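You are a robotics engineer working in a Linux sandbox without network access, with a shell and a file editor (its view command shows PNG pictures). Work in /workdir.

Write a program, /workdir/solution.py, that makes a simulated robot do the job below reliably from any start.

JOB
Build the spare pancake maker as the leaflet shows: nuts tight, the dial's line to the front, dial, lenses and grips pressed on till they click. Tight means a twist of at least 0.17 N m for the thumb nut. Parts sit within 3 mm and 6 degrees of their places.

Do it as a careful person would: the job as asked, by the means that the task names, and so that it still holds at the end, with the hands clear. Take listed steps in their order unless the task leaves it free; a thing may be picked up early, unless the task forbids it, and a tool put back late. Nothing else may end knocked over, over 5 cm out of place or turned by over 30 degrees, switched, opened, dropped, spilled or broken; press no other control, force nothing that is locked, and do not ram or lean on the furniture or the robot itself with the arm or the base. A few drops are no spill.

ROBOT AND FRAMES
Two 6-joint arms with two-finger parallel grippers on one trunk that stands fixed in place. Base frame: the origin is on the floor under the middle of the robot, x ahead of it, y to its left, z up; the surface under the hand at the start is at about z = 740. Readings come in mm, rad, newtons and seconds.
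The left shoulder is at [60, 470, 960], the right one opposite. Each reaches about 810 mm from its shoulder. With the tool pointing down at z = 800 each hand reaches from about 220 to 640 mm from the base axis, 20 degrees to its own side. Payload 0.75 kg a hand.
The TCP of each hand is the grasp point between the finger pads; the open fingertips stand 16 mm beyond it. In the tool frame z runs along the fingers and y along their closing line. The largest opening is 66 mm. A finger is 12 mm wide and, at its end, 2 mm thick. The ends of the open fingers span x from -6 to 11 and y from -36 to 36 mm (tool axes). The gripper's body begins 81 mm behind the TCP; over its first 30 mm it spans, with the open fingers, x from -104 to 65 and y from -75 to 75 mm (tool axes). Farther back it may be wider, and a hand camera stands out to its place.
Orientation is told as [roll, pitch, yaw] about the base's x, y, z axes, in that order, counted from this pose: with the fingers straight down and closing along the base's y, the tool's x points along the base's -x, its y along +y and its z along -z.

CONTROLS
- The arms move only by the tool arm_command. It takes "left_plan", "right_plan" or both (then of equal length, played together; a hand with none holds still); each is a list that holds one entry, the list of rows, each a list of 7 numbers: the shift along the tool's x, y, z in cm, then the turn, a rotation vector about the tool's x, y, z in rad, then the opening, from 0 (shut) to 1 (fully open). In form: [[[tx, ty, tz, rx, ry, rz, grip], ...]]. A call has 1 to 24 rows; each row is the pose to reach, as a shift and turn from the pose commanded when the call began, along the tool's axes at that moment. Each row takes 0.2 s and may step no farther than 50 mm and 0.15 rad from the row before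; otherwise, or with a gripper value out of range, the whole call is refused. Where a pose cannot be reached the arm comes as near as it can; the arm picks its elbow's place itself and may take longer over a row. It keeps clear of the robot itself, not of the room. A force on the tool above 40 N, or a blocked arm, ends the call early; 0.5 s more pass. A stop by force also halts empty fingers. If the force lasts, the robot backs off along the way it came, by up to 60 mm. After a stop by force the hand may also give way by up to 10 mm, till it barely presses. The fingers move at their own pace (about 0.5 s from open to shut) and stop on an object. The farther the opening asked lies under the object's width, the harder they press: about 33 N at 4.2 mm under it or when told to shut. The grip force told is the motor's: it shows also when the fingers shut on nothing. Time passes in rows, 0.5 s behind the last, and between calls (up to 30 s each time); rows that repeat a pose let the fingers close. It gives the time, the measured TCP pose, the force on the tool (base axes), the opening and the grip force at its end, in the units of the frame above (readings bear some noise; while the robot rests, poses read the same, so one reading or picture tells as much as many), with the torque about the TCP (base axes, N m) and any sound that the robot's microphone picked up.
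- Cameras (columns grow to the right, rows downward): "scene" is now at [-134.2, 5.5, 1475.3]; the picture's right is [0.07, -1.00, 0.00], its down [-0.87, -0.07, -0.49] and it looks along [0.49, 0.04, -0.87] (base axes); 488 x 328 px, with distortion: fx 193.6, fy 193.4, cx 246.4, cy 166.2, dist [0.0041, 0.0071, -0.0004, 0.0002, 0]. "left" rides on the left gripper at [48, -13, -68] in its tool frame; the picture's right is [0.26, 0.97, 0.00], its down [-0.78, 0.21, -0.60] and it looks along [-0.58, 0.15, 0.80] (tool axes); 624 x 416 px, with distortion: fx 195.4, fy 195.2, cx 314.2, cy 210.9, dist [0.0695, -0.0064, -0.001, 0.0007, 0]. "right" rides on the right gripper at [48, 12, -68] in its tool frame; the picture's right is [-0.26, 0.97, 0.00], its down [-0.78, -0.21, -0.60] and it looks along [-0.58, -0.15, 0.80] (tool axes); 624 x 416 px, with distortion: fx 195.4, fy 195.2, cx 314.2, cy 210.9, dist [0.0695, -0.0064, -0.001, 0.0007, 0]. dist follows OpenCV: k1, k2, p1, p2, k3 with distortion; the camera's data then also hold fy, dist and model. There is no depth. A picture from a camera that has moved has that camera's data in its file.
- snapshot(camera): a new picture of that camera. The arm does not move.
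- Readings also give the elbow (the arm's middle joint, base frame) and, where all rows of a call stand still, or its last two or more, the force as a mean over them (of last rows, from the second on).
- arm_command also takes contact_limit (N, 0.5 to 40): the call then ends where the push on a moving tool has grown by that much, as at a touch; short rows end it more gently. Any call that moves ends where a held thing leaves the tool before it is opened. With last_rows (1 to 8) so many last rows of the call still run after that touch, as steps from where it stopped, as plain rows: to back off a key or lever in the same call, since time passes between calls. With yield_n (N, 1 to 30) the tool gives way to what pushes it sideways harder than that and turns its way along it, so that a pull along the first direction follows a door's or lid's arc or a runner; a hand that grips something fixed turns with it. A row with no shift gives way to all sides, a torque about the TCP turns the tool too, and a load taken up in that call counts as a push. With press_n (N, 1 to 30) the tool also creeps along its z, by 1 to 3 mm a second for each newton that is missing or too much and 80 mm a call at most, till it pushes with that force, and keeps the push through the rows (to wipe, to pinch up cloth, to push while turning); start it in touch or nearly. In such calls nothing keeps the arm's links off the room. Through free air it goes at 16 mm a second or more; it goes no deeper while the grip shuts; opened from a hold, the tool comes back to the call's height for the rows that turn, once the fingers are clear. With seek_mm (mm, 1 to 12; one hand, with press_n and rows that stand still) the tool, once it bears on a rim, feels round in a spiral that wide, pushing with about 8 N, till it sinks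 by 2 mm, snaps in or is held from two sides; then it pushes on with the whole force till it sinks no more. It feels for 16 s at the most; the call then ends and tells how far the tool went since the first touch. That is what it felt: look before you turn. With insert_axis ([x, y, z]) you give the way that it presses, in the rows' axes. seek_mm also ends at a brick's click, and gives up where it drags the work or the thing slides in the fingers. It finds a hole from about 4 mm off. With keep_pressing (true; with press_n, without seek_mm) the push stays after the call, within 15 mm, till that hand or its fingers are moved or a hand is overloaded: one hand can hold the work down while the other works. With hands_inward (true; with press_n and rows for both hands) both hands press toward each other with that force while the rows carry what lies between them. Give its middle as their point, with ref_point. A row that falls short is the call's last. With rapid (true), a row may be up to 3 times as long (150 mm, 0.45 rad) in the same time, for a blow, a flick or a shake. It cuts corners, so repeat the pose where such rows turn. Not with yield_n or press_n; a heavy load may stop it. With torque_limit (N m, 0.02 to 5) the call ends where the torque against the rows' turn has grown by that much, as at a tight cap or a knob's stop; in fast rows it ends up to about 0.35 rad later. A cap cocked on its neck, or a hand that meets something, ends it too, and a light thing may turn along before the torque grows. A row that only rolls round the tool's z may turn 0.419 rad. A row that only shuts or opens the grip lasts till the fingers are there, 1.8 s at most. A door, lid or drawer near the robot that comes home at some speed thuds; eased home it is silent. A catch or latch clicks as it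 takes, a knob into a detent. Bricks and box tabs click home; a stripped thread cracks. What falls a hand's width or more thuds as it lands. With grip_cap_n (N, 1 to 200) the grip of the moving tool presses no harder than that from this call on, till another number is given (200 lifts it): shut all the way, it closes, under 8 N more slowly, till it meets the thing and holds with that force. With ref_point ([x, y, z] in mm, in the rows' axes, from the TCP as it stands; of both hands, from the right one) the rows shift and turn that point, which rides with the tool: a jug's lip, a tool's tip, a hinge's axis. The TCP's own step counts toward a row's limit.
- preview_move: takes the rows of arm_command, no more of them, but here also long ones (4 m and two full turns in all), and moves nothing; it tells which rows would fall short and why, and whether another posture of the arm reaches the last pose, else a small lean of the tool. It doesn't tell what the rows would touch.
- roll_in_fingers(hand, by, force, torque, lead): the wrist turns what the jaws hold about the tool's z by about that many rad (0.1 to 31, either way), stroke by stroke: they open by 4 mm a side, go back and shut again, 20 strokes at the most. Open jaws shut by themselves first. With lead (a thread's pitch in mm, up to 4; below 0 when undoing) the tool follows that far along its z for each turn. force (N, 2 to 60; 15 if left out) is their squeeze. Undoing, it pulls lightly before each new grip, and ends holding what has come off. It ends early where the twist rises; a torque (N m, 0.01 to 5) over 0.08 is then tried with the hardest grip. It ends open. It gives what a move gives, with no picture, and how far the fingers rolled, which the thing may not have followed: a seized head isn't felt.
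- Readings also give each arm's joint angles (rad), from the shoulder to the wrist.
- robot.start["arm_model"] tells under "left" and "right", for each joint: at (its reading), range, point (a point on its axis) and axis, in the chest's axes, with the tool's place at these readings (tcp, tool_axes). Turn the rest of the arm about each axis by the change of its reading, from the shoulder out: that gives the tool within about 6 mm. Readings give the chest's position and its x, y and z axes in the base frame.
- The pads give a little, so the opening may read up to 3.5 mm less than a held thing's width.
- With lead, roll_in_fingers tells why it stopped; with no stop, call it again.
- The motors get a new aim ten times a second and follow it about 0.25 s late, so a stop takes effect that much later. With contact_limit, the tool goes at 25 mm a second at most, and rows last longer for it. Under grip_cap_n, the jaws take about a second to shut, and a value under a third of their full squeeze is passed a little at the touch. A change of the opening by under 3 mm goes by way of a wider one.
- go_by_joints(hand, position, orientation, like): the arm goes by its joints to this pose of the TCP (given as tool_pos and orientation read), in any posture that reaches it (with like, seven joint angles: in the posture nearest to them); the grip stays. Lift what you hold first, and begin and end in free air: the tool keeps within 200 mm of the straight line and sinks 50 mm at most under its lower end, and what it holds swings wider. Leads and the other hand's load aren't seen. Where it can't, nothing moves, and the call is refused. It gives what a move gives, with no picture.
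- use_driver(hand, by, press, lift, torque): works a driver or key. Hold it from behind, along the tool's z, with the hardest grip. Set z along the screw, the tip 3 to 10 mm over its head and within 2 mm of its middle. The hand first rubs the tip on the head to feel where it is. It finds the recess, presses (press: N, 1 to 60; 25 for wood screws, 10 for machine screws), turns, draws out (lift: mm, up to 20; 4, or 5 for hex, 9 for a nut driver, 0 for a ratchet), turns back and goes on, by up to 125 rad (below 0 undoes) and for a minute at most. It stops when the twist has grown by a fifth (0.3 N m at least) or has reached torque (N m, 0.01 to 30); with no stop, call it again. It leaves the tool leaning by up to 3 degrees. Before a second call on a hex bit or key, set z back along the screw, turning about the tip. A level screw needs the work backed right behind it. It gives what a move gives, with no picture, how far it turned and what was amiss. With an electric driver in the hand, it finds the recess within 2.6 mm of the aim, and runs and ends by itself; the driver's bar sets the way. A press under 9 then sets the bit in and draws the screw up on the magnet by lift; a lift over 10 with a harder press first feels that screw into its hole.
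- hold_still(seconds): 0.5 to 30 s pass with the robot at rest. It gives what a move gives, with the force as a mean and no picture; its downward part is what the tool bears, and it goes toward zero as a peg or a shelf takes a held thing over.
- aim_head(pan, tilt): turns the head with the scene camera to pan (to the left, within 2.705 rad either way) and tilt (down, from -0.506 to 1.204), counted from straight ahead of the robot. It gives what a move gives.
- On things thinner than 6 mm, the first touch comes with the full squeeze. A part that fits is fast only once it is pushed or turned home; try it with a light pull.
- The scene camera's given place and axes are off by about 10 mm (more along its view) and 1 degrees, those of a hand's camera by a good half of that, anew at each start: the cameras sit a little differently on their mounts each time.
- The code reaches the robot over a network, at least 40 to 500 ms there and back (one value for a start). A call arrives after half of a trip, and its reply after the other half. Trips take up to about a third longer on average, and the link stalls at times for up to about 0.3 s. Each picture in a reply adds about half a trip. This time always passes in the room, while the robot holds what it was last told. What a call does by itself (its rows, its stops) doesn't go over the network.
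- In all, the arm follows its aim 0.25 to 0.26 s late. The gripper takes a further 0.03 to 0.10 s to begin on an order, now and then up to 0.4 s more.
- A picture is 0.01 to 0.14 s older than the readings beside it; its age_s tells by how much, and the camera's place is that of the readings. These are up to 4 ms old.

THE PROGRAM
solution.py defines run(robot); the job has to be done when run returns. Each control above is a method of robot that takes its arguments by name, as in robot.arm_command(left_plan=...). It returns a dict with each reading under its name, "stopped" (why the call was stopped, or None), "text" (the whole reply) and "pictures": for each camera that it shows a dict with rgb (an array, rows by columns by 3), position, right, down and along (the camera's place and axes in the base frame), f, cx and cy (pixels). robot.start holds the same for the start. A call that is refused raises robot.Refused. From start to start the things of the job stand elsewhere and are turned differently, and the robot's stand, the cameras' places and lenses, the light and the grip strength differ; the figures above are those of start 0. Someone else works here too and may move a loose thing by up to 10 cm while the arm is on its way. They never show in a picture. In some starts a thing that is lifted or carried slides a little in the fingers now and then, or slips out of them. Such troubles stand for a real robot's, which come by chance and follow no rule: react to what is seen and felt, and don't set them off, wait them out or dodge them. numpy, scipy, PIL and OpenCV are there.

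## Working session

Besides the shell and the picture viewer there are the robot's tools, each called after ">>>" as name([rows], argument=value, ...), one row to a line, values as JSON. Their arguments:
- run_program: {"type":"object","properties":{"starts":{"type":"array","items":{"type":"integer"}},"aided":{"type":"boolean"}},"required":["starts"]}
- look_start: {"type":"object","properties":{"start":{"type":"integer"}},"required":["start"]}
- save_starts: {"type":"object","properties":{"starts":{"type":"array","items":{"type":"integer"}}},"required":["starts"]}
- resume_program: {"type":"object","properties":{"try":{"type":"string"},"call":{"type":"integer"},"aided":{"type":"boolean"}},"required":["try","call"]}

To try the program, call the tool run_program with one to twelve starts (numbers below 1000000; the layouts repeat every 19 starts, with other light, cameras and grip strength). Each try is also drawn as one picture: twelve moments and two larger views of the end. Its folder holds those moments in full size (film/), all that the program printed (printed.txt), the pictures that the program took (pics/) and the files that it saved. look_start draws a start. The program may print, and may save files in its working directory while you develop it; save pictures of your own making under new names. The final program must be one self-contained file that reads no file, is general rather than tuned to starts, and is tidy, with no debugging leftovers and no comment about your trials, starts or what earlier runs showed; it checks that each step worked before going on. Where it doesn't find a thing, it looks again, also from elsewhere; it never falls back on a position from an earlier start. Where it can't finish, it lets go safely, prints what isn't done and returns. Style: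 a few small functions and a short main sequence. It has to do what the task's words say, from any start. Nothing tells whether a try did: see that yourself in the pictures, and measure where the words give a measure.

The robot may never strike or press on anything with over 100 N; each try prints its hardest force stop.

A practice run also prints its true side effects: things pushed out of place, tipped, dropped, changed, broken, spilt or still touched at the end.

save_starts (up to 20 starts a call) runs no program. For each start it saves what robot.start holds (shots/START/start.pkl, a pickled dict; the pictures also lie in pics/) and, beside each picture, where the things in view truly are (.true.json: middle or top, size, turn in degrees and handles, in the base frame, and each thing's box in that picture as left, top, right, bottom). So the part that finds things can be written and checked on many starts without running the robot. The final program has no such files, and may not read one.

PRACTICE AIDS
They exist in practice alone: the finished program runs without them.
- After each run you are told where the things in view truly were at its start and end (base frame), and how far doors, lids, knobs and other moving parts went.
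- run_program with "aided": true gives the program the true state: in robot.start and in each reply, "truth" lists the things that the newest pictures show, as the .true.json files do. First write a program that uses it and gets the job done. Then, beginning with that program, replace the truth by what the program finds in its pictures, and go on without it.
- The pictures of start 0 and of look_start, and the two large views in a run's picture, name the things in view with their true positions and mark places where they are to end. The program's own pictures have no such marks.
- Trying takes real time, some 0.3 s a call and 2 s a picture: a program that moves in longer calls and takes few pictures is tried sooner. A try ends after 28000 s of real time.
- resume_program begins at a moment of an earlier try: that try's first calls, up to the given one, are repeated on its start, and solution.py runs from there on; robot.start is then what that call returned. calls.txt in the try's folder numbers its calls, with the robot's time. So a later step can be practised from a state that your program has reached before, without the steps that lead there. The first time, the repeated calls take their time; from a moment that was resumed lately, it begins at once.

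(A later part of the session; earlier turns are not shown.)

```bash
cd /workdir && ls && wc -l src/*.py x/*.py && cat build.sh
```

```text
__pycache__
all17.sh
base0.py
build.sh
bund.py
cal0.pkl
cams.pkl
dev.py
ed.py
fing.py
hb.pkl
hb2.pkl
mb.py
mb1.pkl
mb2.pkl
mods.py
parts.pkl
pics
rows.pkl
runs
shots
show.py
solution.py
src
src_old4
src_old5
start0
t1.py
t10.py
t11.py
t12.py
t13.py
t14.py
t15.py
t16.py
t17.py
t18.py
t19.py
t2.py
t20.py
t21.py
t22.py
t23.py
t24.py
t25.py
t26.py
t27.py
t28.py
t29.py
t3.py
t30.py
t31.py
t32.py
t33.py
t34.py
t35.py
t36.py
t4.py
t5.py
t6.py
t7.py
t8.py
t9.py
tools.py
v
x
   104 src/a_geometry.py
   159 src/b_solids.py
    64 src/c_parts.py
   158 src/d_vision.py
   160 src/e_arm.py
    72 src/f_world.py
   239 src/g_hand.py
   316 src/i_plan.py
   158 src/j_find.py
   235 src/k_moves.py
   130 src/m_main.py
    39 x/data.py
    56 x/e1.py
    19 x/e2.py
    26 x/e3.py
    14 x/e4.py
     9 x/e5.py
     7 x/e6.py
     8 x/e7.py
   130 x/lib.py
    33 x/servo.py
  2136 total
#!/bin/bash
# usage: build.sh [extra dev file]
cd /workdir; cat src/[a-y]_*.py "$@" > solution.py; python -m py_compile solution.py
```

```bash
cd /workdir && cat src/a_*.py src/b_*.py src/c_*.py
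```

```text
"""Builds the spare pancake maker in the leaflet's order.

The joints read some degrees wrong, so every grasp and every fit is steered by the hand's camera: the edges of
simple solid models of the parts are matched to the picture. Lengths are in mm, angles in rad, poses are 4 x 4.
"""
import functools
import itertools
import math
from collections import Counter
from dataclasses import dataclass

import cv2
import numpy as np
from scipy.spatial import ConvexHull, cKDTree
from scipy.spatial.distance import cdist
from scipy.spatial.transform import Rotation

TABLE = 740.0
UP = np.array([0.0, 0.0, 1.0])


class Trouble(Exception):
    """A step did not work."""


class Lost(Trouble):
    """A part is not where it was thought to be."""

    def __init__(self, part):
        super().__init__(f"the {part.kind} is not where it was")
        self.part = part


# ---------------------------------------------------------------- poses

def turn(vector):
    return cv2.Rodrigues(np.asarray(vector, float))[0]


def turn_vector(rotation):
    return Rotation.from_matrix(rotation[:3, :3]).as_rotvec()


def pose(place=(0, 0, 0), rotation=np.eye(3)):
    result = np.eye(4)
    result[:3, :3], result[:3, 3] = rotation, place
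    return result


def upright(x, y, z=TABLE, yaw=0.0):
    return pose((x, y, z), turn((0, 0, yaw)))


def inverse(frame):
    return pose(-frame[:3, :3].T @ frame[:3, 3], frame[:3, :3].T)


def carry(frame, points):
    return np.asarray(points, float) @ frame[:3, :3].T + frame[:3, 3]


def nudged(frame, step):
    """The frame shifted by step[:3] and turned by step[3:], along its own axes."""
    return frame @ pose(step[:3], turn(step[3:]))


def step_between(first, second):
    relative = inverse(first) @ second
    return np.r_[relative[:3, 3], turn_vector(relative)]


def adjoint(frame):
    """Turns small steps along the axes of a frame into steps along the axes that the frame is given in."""
    rotation = frame[:3, :3]
    return np.block([[rotation, np.cross(frame[:3, 3], rotation.T).T], [0 * rotation, rotation]])


def shifted(frame, shift):
    return pose(frame[:3, 3] + shift, frame[:3, :3])


def yaw_of(frame):
    return math.atan2(frame[1, 0], frame[0, 0])


def tilt_of(frame):
    return math.acos(min(abs(frame[2, 2]), 1.0))


def wrap(angle, period=2 * math.pi):
    return (angle + period / 2) % period - period / 2


def norm(vectors):
    return np.linalg.norm(vectors, axis=-1)


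def unit(vectors):
    return vectors / (norm(vectors)[..., None] + 1e-12)


def polar(radius, degrees):
    return radius * math.cos(math.radians(degrees)), radius * math.sin(math.radians(degrees))


# ---------------------------------------------------------------- solids: their edges, and where rays enter them

PAINT = 0.02


def spaced(length):
    count = int(np.clip(round(length / 2.0), 3, 150))
    return (np.arange(count)[:, None] + 0.5) / count


def line(start, end):
    start, end = np.asarray(start, float), np.asarray(end, float)
    share = spaced(norm(end - start))
    return np.c_[start + share * (end - start), np.tile(unit(end - start), (len(share), 1))]


def circle(centre, radius, z):
    angle = 2 * math.pi * spaced(max(2 * math.pi * radius, 32))
    return np.c_[centre + radius * np.c_[np.cos(angle), np.sin(angle)], 0 * angle + z,
                 -np.sin(angle), np.cos(angle), 0 * angle]


def within_radius(offset, rays, radius):
    """The stretch of each ray that lies within the radius of an axis; offset and rays are square to that axis."""
    a, b = (rays ** 2).sum(-1) + 1e-12, (rays * offset).sum(-1)
    square = b * b - a * ((offset ** 2).sum(-1) - radius ** 2)
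    root = np.sqrt(np.maximum(square, 0))
    return np.where(square > 0, (-b - root) / a, np.inf), (-b + root) / a


def within_heights(eye, rays, low, high):
    ends = (np.array([[low], [high]]) - eye[2]) / (rays[:, 2] + 1e-12)
    return ends.min(0), ends.max(0)


class Round:
    """An upright cylinder or tube. One with no height is a painted disc; a smooth one shows only its outline."""

    def __init__(self, colour, radius, low, high, at=(0, 0), bore=0.0, smooth=False):
        self.colour, self.radius, self.low, self.high, self.bore = colour, radius, low, max(high, low + PAINT), bore
        self.at, self.smooth = np.array(at, float), smooth

    def edges(self, eye):
        result = [circle(self.at, radius, self.high) for radius in (self.radius, self.bore) if radius]
        if self.high - self.low > 1:
            result.append(circle(self.at, self.radius, self.low))
            away = eye[:2] - self.at
            spread = math.degrees(math.acos(min(self.radius / norm(away), 1)))
            for side in (-spread, spread):
                foot = self.at + polar(self.radius + 0.02, math.degrees(math.atan2(away[1], away[0])) + side)
                result.append(line((*foot, self.low), (*foot, self.high)))
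        return np.vstack(result)

    def enter(self, eye, rays):
        top, bottom = within_heights(eye, rays, self.low, self.high)
        near, far = within_radius(eye[:2] - self.at, rays[:, :2], self.radius)
        depth = np.maximum(top, near)
        if self.bore:
            inside, wall = within_radius(eye[:2] - self.at, rays[:, :2], self.bore)
            depth = np.where((inside < depth) & (depth < wall), wall, depth)
        return np.where((depth < np.minimum(bottom, far)) & (depth > 0), depth, np.inf), depth == top


class Prism:
    """An upright convex prism, its corners counter-clockwise. One with no height is a painted patch."""
    smooth = False

    def __init__(self, colour, corners, low, high):
        self.colour, self.corners, self.low, self.high = colour, np.array(corners, float), low, max(high, low + PAINT)

    def edges(self, eye):
        result = []
        for a, b in zip(self.corners, np.roll(self.corners, -1, 0)):
            result.append(line((*a, self.high), (*b, self.high)))
            if self.high - self.low > 1:
                result += [line((*a, self.low), (*b, self.low)), line((*a, self.low), (*a, self.high))]
        return np.vstack(result)

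    def enter(self, eye, rays):
        top, bottom = within_heights(eye, rays, self.low, self.high)
        outward = (np.roll(self.corners, -1, 0) - self.corners)[:, ::-1] * (1, -1)
        rate = rays[:, :2] @ outward.T + 1e-12
        crossing = ((self.corners - eye[:2]) * outward).sum(1) / rate
        depth = np.maximum(top, np.where(rate < 0, crossing, -np.inf).max(1))
        leave = np.minimum(bottom, np.where(rate > 0, crossing, np.inf).min(1))
        return np.where((depth < leave) & (depth > 0), depth, np.inf), depth == top


class Rod:
    """A bent round rod along a level path."""
    smooth = False

    def __init__(self, colour, radius, path, z):
        self.colour, self.radius, self.path = colour, radius, np.array([(*point, z) for point in path], float)

    def edges(self, eye):
        axis = np.vstack([line(a, b) for a, b in zip(self.path, self.path[1:])])
        side = unit(np.cross(axis[:, 3:], eye - axis[:, :3])) * (self.radius + 0.05)
        return np.vstack([np.c_[axis[:, :3] + sign * side, axis[:, 3:]] for sign in (-1, 1)])

    def enter(self, eye, rays):
        along, length = unit(np.diff(self.path, axis=0)), norm(np.diff(self.path, axis=0))
        offset = eye - self.path[:-1]
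        start, rate = (offset * along).sum(1), rays @ along.T
        depth = within_radius(offset - start[:, None] * along, rays[:, None] - rate[..., None] * along, self.radius)[0]
        reach = start + rate * np.minimum(depth, 1e6)
        depth = np.where((reach > -0.5) & (reach < length + 0.5) & (depth > 0), depth, np.inf).min(1)
        return depth, np.ones(len(rays), bool)


class Blade:
    """A fan of triangles round its first corner. Only the edges between the given corners count as its outline."""
    smooth = False

    def __init__(self, colour, corners, outline):
        self.colour, self.corners, self.outline = colour, np.array(corners, float), outline

    def edges(self, eye):
        return np.vstack([line(self.corners[a], self.corners[b]) for a, b in self.outline])

    def enter(self, eye, rays):
        depth = np.full(len(rays), np.inf)
        for b, c in zip(self.corners[1:], self.corners[2:]):
            shares = rays @ np.linalg.inv(np.array([self.corners[0], b, c]) - eye)
            depth = np.minimum(depth, np.where((shares > 0).all(1), 1 / (shares.sum(1) + 1e-12), np.inf))
        return depth, np.ones(len(rays), bool)


def box(colour, width, depth, low, high, at=(0, 0)):
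    return Prism(colour, np.array([(-1, -1), (1, -1), (1, 1), (-1, 1)]) * (width / 2, depth / 2) + at, low, high)


def cap(colour, radius, height, bevel):
    """A cylinder with a rounded upper edge."""
    return [Round(colour, radius - bevel * inward, 0, height - bevel * down, smooth=True)
            for inward, down in ((0, 0.8), (0.3, 0.28), (0.8, 0))]


def frame_of_bars(colour, width, depth, wall, low, high, at):
    """Four bars round an opening of that width and depth."""
    x, y = at
    return ([box(colour, width + 2 * wall, wall, low, high, (x, y + s * (depth + wall) / 2)) for s in (-1, 1)]
            + [box(colour, wall, depth, low, high, (x + s * (width + wall) / 2, y)) for s in (-1, 1)])


def first_hit(bodies, eye, rays):
    """How far along each ray the first of the (solids, pose) bodies lies, its colour there, and a number per face."""
    depth, colour = np.full(len(rays), np.inf), np.tile(np.array(BLUE, float), (len(rays), 1))
    face = np.zeros(len(rays), int)
    for number, (solids, frame) in enumerate(bodies):
        local_eye, local_rays = carry(inverse(frame), eye), rays @ frame[:3, :3]
        for index, solid in enumerate(solids):
            entry, on_top = solid.enter(local_eye, local_rays)
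            nearer = np.flatnonzero(entry < depth)
            depth[nearer] = entry[nearer]
            face[nearer] = 1000 * number + 1 + (0 if solid.smooth else 1 + 2 * index + on_top[nearer])
            colour[nearer] = np.where(on_top[nearer], 1.0, 0.6)[:, None] * solid.colour
    return depth, colour, face

# ---------------------------------------------------------------- the parts; x to the right, y to the back, z up

BLUE, CREAM, WHITE, BLACK, DARK = (118, 135, 154), (205, 202, 187), (220, 219, 215), (45, 45, 45), (66, 64, 63)
YELLOW, BROWN, TEAL, RED, GREEN = (200, 167, 62), (111, 85, 70), (69, 125, 130), (182, 57, 53), (56, 154, 81)
DIM_CREAM, DIM_BLUE, METAL = (168, 165, 152), (75, 86, 98), (np.nan,) * 3
SIDES = (-1, 1)
PINS = [polar(45, angle) for angle in (90, 210, 330)]
STUDS = [polar(108, angle) for angle in (225, 45)]
PEGS = [(-113.4, 0), (113.4, 0)]
PANEL, FUSE, LAMP = -126.0, -34.0, 36.0

WEDGE = [(5.95, 0, 16), (-3.85, -0.4, 15), (-29.65, 6.6, -57), (16.05, 21.5, -34)]
KNUCKLE = [(x, y, z) for y in (3, 24) for x, z in ((16, -34), (23.5, -43), (27.5, -54), (26, -66), (-27, -57), (-27, -85))]


def on_finger(points, side, opening):
    return (np.array(points) + (0, opening / 2, 0)) * (1, side, 1)


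def ear(degrees, outline):
    corners = [(radius, -half) for radius, half in outline] + [(radius, half) for radius, half in outline[::-1]]
    return Prism(DARK, np.array(corners) @ turn((0, 0, math.radians(degrees)))[:2, :2].T, 0, 4.8)


def element_path():
    half = [(11, -75), (11, -63), (17.1, -55.9)] + [polar(58, angle) for angle in np.linspace(-66.4, 90, 12)]
    return half + [(-x, y) for x, y in half[-2::-1]]


MODELS = {
    "fingers": [Blade(BLACK, on_finger(WEDGE, s, 65.9), ((0, 1), (1, 2), (0, 3))) for s in SIDES],
    "housing": [Round(CREAM, 95.1, 4, 42.1, bore=91), Round(DIM_CREAM, 91, 4, 10),
                box(CREAM, 114.4, 79, 8, 10, (0, -119.3)),
                *frame_of_bars(CREAM, 107.1, 54.8, 3.25, 10, 14.9, (0, PANEL)),
                *frame_of_bars(BLACK, 35.25, 25.2, 3, 10, 14.8, (0, PANEL)),
                *frame_of_bars(BLACK, 15.25, 27.2, 3, 10, 14.8, (FUSE, PANEL)),
                *[Round(CREAM, 14.5, 3.2, 42.1, at) for at in STUDS], *[Round(METAL, 2.9, 42.1, 57, at) for at in STUDS],
                *[Round(METAL, 3.4, 10, 30.7, at) for at in PINS],
                box(CREAM, 41.2, 11.7, 10, 31, (0, -81.9)), box(CREAM, 6.2, 11.7, 31, 40.1, (0, -81.9)),
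                *[box(YELLOW, 8, 11.7, 31, 31, (11 * s, -81.9)) for s in SIDES]],
    "fuse": [box(YELLOW, 13.45, 25, 0.2, 16), *[box(METAL, 8.2, 4.2, 16, 16.1, (0, 8 * s)) for s in SIDES]],
    "thermostat": [box(BROWN, 33.4, 22.4, -0.4, 20.3), box(WHITE, 30.35, 5.4, 20.3, 20.3, (0, -8.4)),
                   Round(METAL, 2.7, 20.3, 38.8), *[box(YELLOW, 5.8, 6.6, 13.3, 14.3, (9 * s, 15.2)) for s in SIDES]],
    "cover": [box(TEAL, 105.7, 53.6, 0, 28), Round(BLACK, 4.65, 28, 28),
              *[Round(colour, radius, 28, top, (LAMP * s, 0)) for s, colour in zip(SIDES, (RED, GREEN))
                for radius, top in ((11, 28), (3.4, 37.8))],
              *[Round(WHITE, radius, 28, 28, polar(20.55, angle))
                for angle, radius in ((270, 1), (200, 1.5), (130, 2), (60, 2.5))]],
    "green lens": [Round(GREEN, 7.75, 0.3, 14, smooth=True)],
    "red lens": [Round(RED, 7.75, 0.3, 14, smooth=True)],
    "dial": [Round(BLACK, 13.8, -0.3, 16.3), box(WHITE, 3.6, 12.8, 16.3, 16.3, (0, -7.4))],
    "shield": [Round(METAL, 72.3, 0, 11.3, bore=70.6), Round(METAL, 70.6, 0, 2.3), Round(METAL, 12.75, 2.3, 24),
               *[Round(DIM_BLUE, 4.3, 2.3, 2.3, at) for at in PINS]],
    "insulator": [Round(WHITE, 17, 0, 17.5), Round(WHITE, 7.5, 17.5, 27), Round(BLACK, 3.9, 27, 27)],
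    "element": [Rod(DARK, 3.9, element_path(), 4), *[Rod(YELLOW, 3.9, [(11 * s, -75), (11 * s, -87)], 4) for s in SIDES]],
    "plate": [Round(DARK, 95, 0, 9, bore=92), Round(DARK, 92, 0, 5),
              *[ear(angle, ((90, 18.5), (122, 11.8), (125.7, 5))) for angle in (0, 180)],
              *[ear(angle, ((90, 16.6), (116, 11), (121, 4.9))) for angle in (45, 225)],
              *[Round(METAL, 5.2, 4.8, 31, at) for at in PEGS], *[Round(BLUE, 4, 4.8, 4.8, at) for at in STUDS]],
    "nut": [Round(METAL, 12.15, 4.6, 15.1), Round(BLACK, 3.15, 15.1, 15.1)],
    "grip": cap(TEAL, 13, 34, 4),
    "rest": [box(METAL, 76, 128, 0, 3), *[box(METAL, 7, 128, 3, 20, (34.5 * s, 0)) for s in SIDES]],
}
```

```bash
cd /workdir && cat src/d_*.py src/e_*.py src/f_*.py
```

```text
# ---------------------------------------------------------------- matching models to a picture

LEEWAY = (0.9, 0.9, 0.5, 0.002, 0.002, 0.004)


class View:
    """A picture with its lens. Points and poses are given in the camera's frame."""

    def __init__(self, picture, hidden=None):
        self.rgb = cv2.GaussianBlur(picture["rgb"].astype(np.float32), (0, 0), 0.6)
        self.focal = np.array([picture["f"], picture["fy"]])
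        self.centre = np.array([picture["cx"], picture["cy"]])
        self.distortion = np.array(picture["dist"], float)
        self.told = pose(picture["position"], np.array([picture[k] for k in ("right", "down", "along")]).T)
        self.told[:3, :3] = turn(turn_vector(self.told))
        self.hidden = np.zeros(self.rgb.shape[:2], bool) if hidden is None else hidden

    def project(self, points):
        flat = np.clip(points[..., :2] / np.maximum(points[..., 2:], 1.0), -2.2, 2.2)
        x, y = flat[..., 0], flat[..., 1]
        k1, k2, p1, p2, k3 = self.distortion
        r = x * x + y * y
        gain = 1 + r * (k1 + r * (k2 + r * k3))
        bent = np.stack([x * gain + 2 * p1 * x * y + p2 * (r + 2 * x * x),
                         y * gain + p1 * (r + 2 * y * y) + 2 * p2 * x * y], -1)
        return bent * self.focal + self.centre

    def rays(self, pixels):
        wanted = np.asarray(pixels, float)
        rays = np.concatenate([(wanted - self.centre) / self.focal, np.ones_like(wanted[..., :1])], -1)
        for _ in range(12):
            rays[..., :2] += 0.8 * (wanted - self.project(rays)) / self.focal
        return rays

    def shows(self, points, margin=3):
        pixels = np.rint(self.project(points)).astype(int)
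        limit = np.array(self.hidden.shape[::-1]) - 1
        inside = ((pixels >= margin) & (pixels <= limit - margin)).all(-1) & (points[..., 2] > 15)
        pixels = np.clip(pixels, 0, limit)
        return inside & ~self.hidden[pixels[..., 1], pixels[..., 0]]

    def colours(self, pixels, image=None):
        return cv2.remap(self.rgb if image is None else image, pixels.astype(np.float32), None, cv2.INTER_LINEAR,
                         borderMode=cv2.BORDER_REPLICATE)


class Outline:
    """The visible edges of a body, each with the steps in colour to expect across it, with either side in shadow."""

    def __init__(self, view, solids, frame, others=()):
        edges = np.vstack([solid.edges(inverse(frame)[:3, 3]) for solid in solids])
        index = np.flatnonzero(view.shows(carry(frame, edges[:, :3])))
        points, tangents = carry(frame, edges[index, :3]), edges[index, 3:] @ frame[:3, :3].T
        across = np.cross(points, tangents)
        aside = unit(across) * norm(points)[:, None] * 0.003
        bodies = [(solids, frame), *others]
        hits = first_hit(bodies, np.zeros(3), np.vstack([points, points + aside, points - aside]))
        depth, colour, face = (np.split(values, 3) for values in hits)
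        step = colour[1] - colour[2]
        shiny = np.isnan(step).any(1)
        keep = (depth[0] > 1 - 0.5 / norm(points)) & (norm(across) > 0.3 * norm(points))
        keep &= (face[1] != face[2]) & (shiny | (norm(np.nan_to_num(step)) > 30))
        self.view, self.index, self.points, self.shiny = view, index[keep], edges[index[keep], :3], shiny[keep]
        self.steps = unit(np.nan_to_num([a * colour[1][keep] - b * colour[2][keep] for a, b in ((1, 1), (1, 2), (2, 1))]))
        self.slack = np.maximum(0.9, 0.55 * view.focal[0] / norm(points[keep]))
        pixels = view.project(points[keep])
        self.tangent = unit(view.project(points[keep] + 0.1 * tangents[keep]) - pixels)
        self.normal = self.tangent[:, ::-1] * (-1, 1)
        self.normal *= np.sign(((view.project((points + aside)[keep]) - pixels) * self.normal).sum(1))[:, None]

    def pixels(self, frame):
        return self.view.project(carry(frame, self.points))

    def motion(self, frame):
        """How the edge pixels move with the six small steps of the body: edges x 2 x 6."""
        sizes = np.array([0.01] * 3 + [1e-4] * 3)
        moved = np.stack([self.pixels(nudged(frame, step)) for step in np.diag(sizes)], -1)
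        return (moved - self.pixels(frame)[..., None]) / sizes

    def response(self, change, some=slice(None)):
        """How well changes in colour (edges x places x 3) agree with the expected steps."""
        along = (change @ self.steps[:, some].transpose(1, 2, 0).astype(np.float32)).max(-1)
        return np.where(self.shiny[some, None], 0.8 * norm(change), along)

    def match(self, frame, reach):
        """For each edge point: how far along its normal the picture's edge lies, and how clear it is (0 to 1)."""
        offsets = np.arange(-reach - 1.5, reach + 1.6, 0.5)
        spots = self.pixels(frame)[:, None] + offsets[:, None] * self.normal[:, None]
        profile = sum(self.view.colours(spots + k * self.tangent[:, None]) for k in (-1, 0, 1)) / 3
        strength, offsets = self.response(profile[:, 2:] - profile[:, :-2]), offsets[1:-1]
        before, middle, after = strength[:, :-2], strength[:, 1:-1], strength[:, 2:]
        peaks = np.where((middle >= before) & (middle > after) & (middle > 0), middle, 0)
        best = (np.sqrt(peaks) * np.exp(-0.5 * (offsets[1:-1] / reach) ** 2)).argmax(1)
        a, b, c, peak = (values[np.arange(len(best)), best] for values in (before, middle, after, peaks))
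        fine = np.clip(0.5 * (a - c) / np.minimum(a - 2 * b + c, -1e-6), -1, 1)
        light = profile.mean((1, 2))
        return offsets[1:-1][best] + 0.5 * fine, np.clip((peak - 3) / (2 + 0.08 * light), 0, 1)

    def likely_steps(self, frame, spread, count):
        """The best few of many poses drawn from the covariance, as steps from the frame."""
        steps = np.random.default_rng(0).multivariate_normal(np.zeros(6), 1.5 * spread, 3000)
        steps[0] = 0
        some = np.unique(np.linspace(0, len(self.points) - 1, 160).astype(int))
        shifts = self.motion(frame)[some] @ steps.T
        blur = np.clip(shifts.std(2).mean() / 6, 0.8, 2.5)
        soft = cv2.GaussianBlur(self.view.rgb, (0, 0), blur)
        spots, normal = self.pixels(frame)[some, None] + shifts.transpose(0, 2, 1), self.normal[some, None] * blur
        change = self.view.colours(spots + normal, soft) - self.view.colours(spots - normal, soft)
        order, chosen = np.argsort(-np.tanh(self.response(change, some) / 50).sum(0)), []
        for k in order[:200]:
            if len(chosen) < count and all(np.abs(shifts[..., k] - shifts[..., j]).mean() > blur for j in chosen):
                chosen.append(k)
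        return steps[chosen]


@dataclass
class Fit:
    frame: np.ndarray
    information: np.ndarray
    quality: float
    edges: int


def refine(view, solids, start, expected, spread, others):
    """Pulls the model's edges onto the picture's, held near the expected pose by the covariance."""
    frame, stiffness, information, quality = start, np.linalg.inv(spread), np.zeros((6, 6)), 0.0
    for number, reach in enumerate((4, 3, 2.5, 2, 1.5, 1.5)):
        if number in (0, 3):
            outline = Outline(view, solids, frame, others)
        if len(outline.points) < 10:
            return Fit(frame, np.zeros((6, 6)), 0.0, 0)
        offset, clear = outline.match(frame, reach)
        slope = (outline.motion(frame) * outline.normal[..., None]).sum(1)
        step, drift = np.zeros(6), step_between(expected, frame)
        for _ in range(4):
            weight = clear / (1 + ((offset - slope @ step) / (0.35 * reach)) ** 2) ** 2
            weight *= 4 / (1 + len(weight) / 100)
            information = (slope.T * weight) @ slope
            step = np.linalg.solve(information + stiffness, slope.T @ (weight * offset) - stiffness @ drift)
        frame = nudged(frame, step)
        quality = np.mean(np.sqrt(clear) * np.exp(-((offset - slope @ step) / outline.slack) ** 2))
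    return Fit(frame, information, quality, len(outline.points))


def fit(view, solids, expected, spread, others=(), tries=3):
    """Finds a body in the picture, given its expected pose and the covariance of that pose.
    It is sought a little more widely than that, so that a wrong belief does not confirm itself."""
    outline, wide = Outline(view, solids, expected, others), spread + np.diag(np.square(LEEWAY))
    if len(outline.points) < 10:
        return Fit(expected, np.zeros((6, 6)), 0.0, 0)
    fits = [refine(view, solids, nudged(expected, step), expected, wide, others)
            for step in outline.likely_steps(expected, wide, tries)]
    best = max(fits, key=lambda found: found.quality)
    pull = (best.information + np.linalg.inv(wide)) @ step_between(expected, best.frame)
    best.frame = nudged(expected, np.linalg.solve(best.information + np.linalg.inv(spread), pull))
    return best



# ---------------------------------------------------------------- the arm: kinematics and motion

SHOULDERS = {"left": np.array([60.0, 470.0, 960.0]), "right": np.array([60.0, -470.0, 960.0])}
UPPER_ARM, FOREARM, WRIST_TO_TOOL = np.array([60.0, 0.0, 300.0]), 299.7, 199.7
LOWEST = np.array([-2.9, -1.7, 0.42, -2.0, 0.35, -2.95])
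HIGHEST = np.array([2.9, 1.15, 2.9, 2.0, 2.1, 2.95])
STIFFNESS = np.array([43, 265, 227, 10, 37, 10.4]) * 1000
FRICTION = np.array([5.0, 13.0, 6.0, 0.5, 1.0, 2.0]) / 1000
SCATTER = np.array([3.0, 1.5, 3.0, 3.0, 3.0, 3.0]) / 1000
MIRROR = {"left": np.array([-1, 1, 1, -1, 1, -1]), "right": np.ones(6)}
DOWN = np.diag([-1.0, 1.0, -1.0])
FULL_OPENING = 66.0


def about_y(angle):
    return turn((0, angle, 0))


def about_z(angle):
    return turn((0, 0, angle))


def tool_pose(side, joints):
    upper = about_z(joints[0]) @ about_y(joints[1])
    fore = upper @ about_y(joints[2])
    tool = fore @ about_z(joints[3]) @ about_y(joints[4]) @ about_z(joints[5])
    return pose(SHOULDERS[side] + upper @ UPPER_ARM + fore[:, 2] * FOREARM + tool[:, 2] * WRIST_TO_TOOL, tool)


def joint_angles(side, tools):
    """The elbow-up postures for one or many tool poses. Beyond the reach the elbow comes out straight."""
    wrist = tools[..., :3, 3] - tools[..., :3, 2] * WRIST_TO_TOOL - SHOULDERS[side]
    upper, crank = norm(UPPER_ARM), math.atan2(UPPER_ARM[0], UPPER_ARM[2])
    bend = np.arccos(np.clip((norm(wrist) ** 2 - upper ** 2 - FOREARM ** 2) / (2 * upper * FOREARM), -1, 1))
    swing = np.arctan2(wrist[..., 1], wrist[..., 0])
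    lift = np.arctan2(norm(wrist[..., :2]), wrist[..., 2])
    lift -= np.arctan2(FOREARM * np.sin(bend), upper + FOREARM * np.cos(bend))
    across = np.stack([-np.sin(swing), np.cos(swing), 0 * swing], -1)
    along = np.sin(lift + bend)[..., None] * np.cross(across, UP) + np.cos(lift + bend)[..., None] * UP
    hand = np.stack([np.cross(across, along), across, along], -2) @ tools[..., :3, :3]
    return np.stack([swing, lift - crank, bend + crank, np.arctan2(hand[..., 1, 2], hand[..., 0, 2]),
                     np.arccos(np.clip(hand[..., 2, 2], -1, 1)), np.arctan2(hand[..., 2, 1], -hand[..., 2, 0])], -1)


def jacobian(side, joints, point):
    """How a point of the tool shifts, and how the tool turns, with each joint; in the base's axes."""
    tool, moved = tool_pose(side, joints), [tool_pose(side, joints + step) for step in 1e-5 * np.eye(6)]
    return np.array([np.r_[carry(other, point) - carry(tool, point), turn_vector(other[:3, :3] @ tool[:3, :3].T)]
                     for other in moved]).T / 1e-5


def own_sag(joints):
    """How far the command must lead each joint to bear the arm's weight."""
    reach = 60 * math.cos(joints[1]) + 300 * math.sin(joints[1]) + 300 * math.sin(joints[1] + joints[2])
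    return np.array([0, -4e-5 * reach, -0.011 * math.sin(joints[1] + joints[2]), 0, 0, 0])


def hand_pose(side, place, yaw, lean=0.0):
    """Fingers down, turned by yaw, their tips leaning away from the shoulder."""
    outward = unit(np.r_[np.asarray(place, float)[:2] - SHOULDERS[side][:2], 0])
    return pose(place, turn(lean * np.cross(outward, UP)) @ about_z(yaw) @ DOWN)


class Arm:
    """One arm in terms of its joint readings. The joints are soft, so each command leads its posture."""

    def __init__(self, robot, side):
        self.robot, self.side, self.grip, self.heard = robot, side, 1.0, ""
        self.note(robot.start)
        self.aim, self.aim_known, self.weight, self.weight_at = self.joints, False, 0.0, np.zeros(3)
        self.bias, self.bias_doubt = np.zeros(6), np.full(6, 0.005 ** 2)

    def note(self, reply):
        """Takes in a reply. The joint readings are coarse, so they are blended with the tool's pose."""
        self.opening, self.heard = reply[self.side + "_opening"], self.heard + reply["text"].partition("heard:")[2]
        joints = np.delete(reply[self.side + "_joint angles"], 2) * MIRROR[self.side]
        tool, slopes = tool_pose(self.side, joints), jacobian(self.side, joints, np.zeros(3))
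        spin = Rotation.from_euler("xyz", reply[self.side + "_orientation"]).as_matrix() @ DOWN @ tool[:3, :3].T
        miss = np.r_[reply[self.side + "_tool_pos"] - tool[:3, 3], turn_vector(spin)]
        self.joints = joints + slopes.T @ np.linalg.solve(slopes @ slopes.T + np.diag([300 ** 2] * 3 + [4] * 3), miss)

    def row(self, command):
        step = step_between(tool_pose(self.side, self.aim), tool_pose(self.side, command))
        return [*(step / (10, 10, 10, 1, 1, 1)).tolist(), self.grip]

    def paced(self, corners, pace):
        """Commands from the first corner on through the others, no farther apart than a row may step."""
        corners = np.array([corners[0], *np.clip(corners[1:], LOWEST - 0.07, HIGHEST + 0.07)])
        fine = resampled(corners, 4 * len(corners) - 3)
        tools = [tool_pose(self.side, joints) for joints in fine]
        steps = np.array([step_between(a, b) for a, b in zip(tools, tools[1:])])
        clock = np.r_[0, np.cumsum(np.maximum(norm(steps[:, :3]) / 44, norm(steps[:, 3:]) / 0.135) / pace + 1e-6)]
        return resampled(fine, int(clock[-1]) + 2, clock)

    def jump(self, joints):
        """Goes to a command in free air. Afterwards the commanded pose is known, whatever it was before."""
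        tool, like = tool_pose(self.side, joints), np.insert(joints * MIRROR[self.side], 2, 0.0)
        spin = Rotation.from_matrix(tool[:3, :3] @ DOWN).as_euler("xyz")
        self.note(self.robot.go_by_joints(hand=self.side, position=tool[:3, 3].tolist(), orientation=spin.tolist(),
                                          like=like.tolist()))
        self.aim, self.aim_known = joints, True

    def give(self, joints, force, point):
        """How far the command must lead the joints for a point of the tool to push with that force."""
        return jacobian(self.side, joints, point)[:3].T @ force / STIFFNESS

    def balanced(self, joints):
        """The command that holds a posture."""
        load = self.give(joints, UP * self.weight, self.weight_at) if self.weight else 0
        return joints + own_sag(joints) + self.bias + load

    def stretches(self, legs):
        """The commands for each leg, a list of postures and a pace, and those for coming to rest."""
        result, last = [[self.aim]], self.joints
        for postures, pace in legs:
            corners = result[-1][-1:]
            for posture in postures:
                self.driven = np.abs(posture - last) > 0.0005
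                lead = np.sign(posture - last) * FRICTION * self.driven
                corners, last = corners + [self.balanced(last) + lead, self.balanced(posture) + lead], posture
            result.append(self.paced(corners, pace))
            result.append(result[-1][-1:] * 2)
        self.bias_doubt += (0.01 * min(norm(last - self.joints), 0.5)) ** 2 + 0.0005 ** 2
        return result[1:] + [result[-1], self.paced([result[-1][-1], self.balanced(last)], 1)]

    def learn_sag(self, wanted):
        gain = self.bias_doubt / (self.bias_doubt + SCATTER ** 2) * self.driven
        self.bias += gain * np.clip(wanted - self.joints, -0.02, 0.02)
        self.bias_doubt *= 1 - gain

    def press(self, force, point):
        """Pushes a point of the tool down for a moment."""
        lead = self.give(self.joints, -UP * force, point)
        pushed = self.balanced(self.joints) + lead + np.tanh(lead / 0.001) * FRICTION
        play({self: [self.paced([self.aim, pushed], 0.15), [pushed] * 3]})


def resampled(points, count, clock=None):
    clock = range(len(points)) if clock is None else clock
    return list(np.transpose([np.interp(np.linspace(0, clock[-1], count), clock, column) for column in np.transpose(points)]))


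def play(stretches):
    """Plays each arm's stretches of commands, so that the arms keep in step. A stretch begins where the last ended."""
    counts = np.max([[len(stretch) for stretch in own] for own in stretches.values()], 0)
    commands = {arm: [command for stretch, count in zip(own, counts) for command in resampled(stretch, count)[1:]]
                for arm, own in stretches.items()}
    for first in range(0, sum(counts - 1), 24):
        plans = {arm.side + "_plan": [[arm.row(command) for command in own[first:first + 24]]] for arm, own in commands.items()}
        reply = next(iter(commands)).robot.arm_command(**plans)
        halt = reply["stopped"] or ("out of reach" in reply["text"] and "out of reach")
        for arm, own in commands.items():
            arm.note(reply)
            arm.aim, arm.aim_known = (arm.joints, False) if halt else (own[:first + 24][-1], arm.aim_known)
        if halt:
            raise Trouble(f"an arm halted: {halt}")



# ---------------------------------------------------------------- what is known: one Kalman filter over arms and parts

class Belief:
    """One Gaussian over the small errors of several estimates."""

    def __init__(self):
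        self.covariance, self.estimates = np.zeros((0, 0)), []

    def add(self, value, sigmas):
        estimate = Estimate(value, np.arange(6) + len(self.covariance))
        self.estimates.append(estimate)
        self.covariance = np.pad(self.covariance, (0, 6))
        self.blur(estimate, sigmas)
        return estimate

    def forget(self, estimate):
        kept = np.delete(np.arange(len(self.covariance)), estimate.slots)
        self.covariance = self.covariance[np.ix_(kept, kept)]
        self.estimates.remove(estimate)
        for number, other in enumerate(self.estimates):
            other.slots = np.arange(6) + 6 * number

    def scale(self, estimate, matrix):
        """Maps the error of an estimate by a matrix."""
        self.covariance[estimate.slots] = matrix @ self.covariance[estimate.slots]
        self.covariance[:, estimate.slots] = self.covariance[:, estimate.slots] @ matrix.T

    def blur(self, estimate, sigmas, keep=1.0, axes=np.eye(6)):
        """Keeps a share of what is known about an estimate and adds new doubt along the axes."""
        self.scale(estimate, keep * np.eye(6))
        self.covariance[np.ix_(estimate.slots, estimate.slots)] += axes * np.square(sigmas) @ axes.T

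    def predict(self, function, estimates):
        """A pose that depends on some estimates, and its covariance with all errors and with itself."""
        expected, slopes = function(), np.zeros((6, len(self.covariance)))
        for estimate in estimates:
            value = estimate.value
            for slot, step in zip(estimate.slots, 1e-4 * np.eye(6)):
                estimate.move(step)
                slopes[:, slot] = step_between(expected, function()) / 1e-4
                estimate.value = value
        cross = self.covariance @ slopes.T
        return expected, cross, slopes @ cross + np.diag([1e-4] * 3 + [1e-8] * 3)

    def learn(self, prediction, found):
        expected, cross, spread = prediction
        gain = cross @ np.linalg.inv(spread)
        correction = gain @ step_between(expected, found.frame)
        for estimate in self.estimates:
            estimate.move(correction[estimate.slots])
        left = np.linalg.inv(np.linalg.inv(spread) + found.information)
        self.covariance -= gain @ (spread - left) @ gain.T


@dataclass(eq=False)
class Estimate:
    """A pose, or six numbers."""
    value: np.ndarray
    slots: np.ndarray

    def move(self, step):
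        self.value = nudged(self.value, step) if self.value.ndim == 2 else self.value + step


def finger_mask(view, mount, opening):
    mask = np.zeros(view.hidden.shape, np.uint8)
    mask[-80:] = 1
    for side, points in itertools.product(SIDES, (WEDGE + KNUCKLE[:1], KNUCKLE)):
        pixels = view.project(carry(inverse(mount), on_finger(points, side, opening)))
        cv2.fillConvexPoly(mask, cv2.convexHull(np.rint(pixels).astype(np.int32)), 1)
    return cv2.dilate(mask, np.ones((7, 7), np.uint8)) > 0
```

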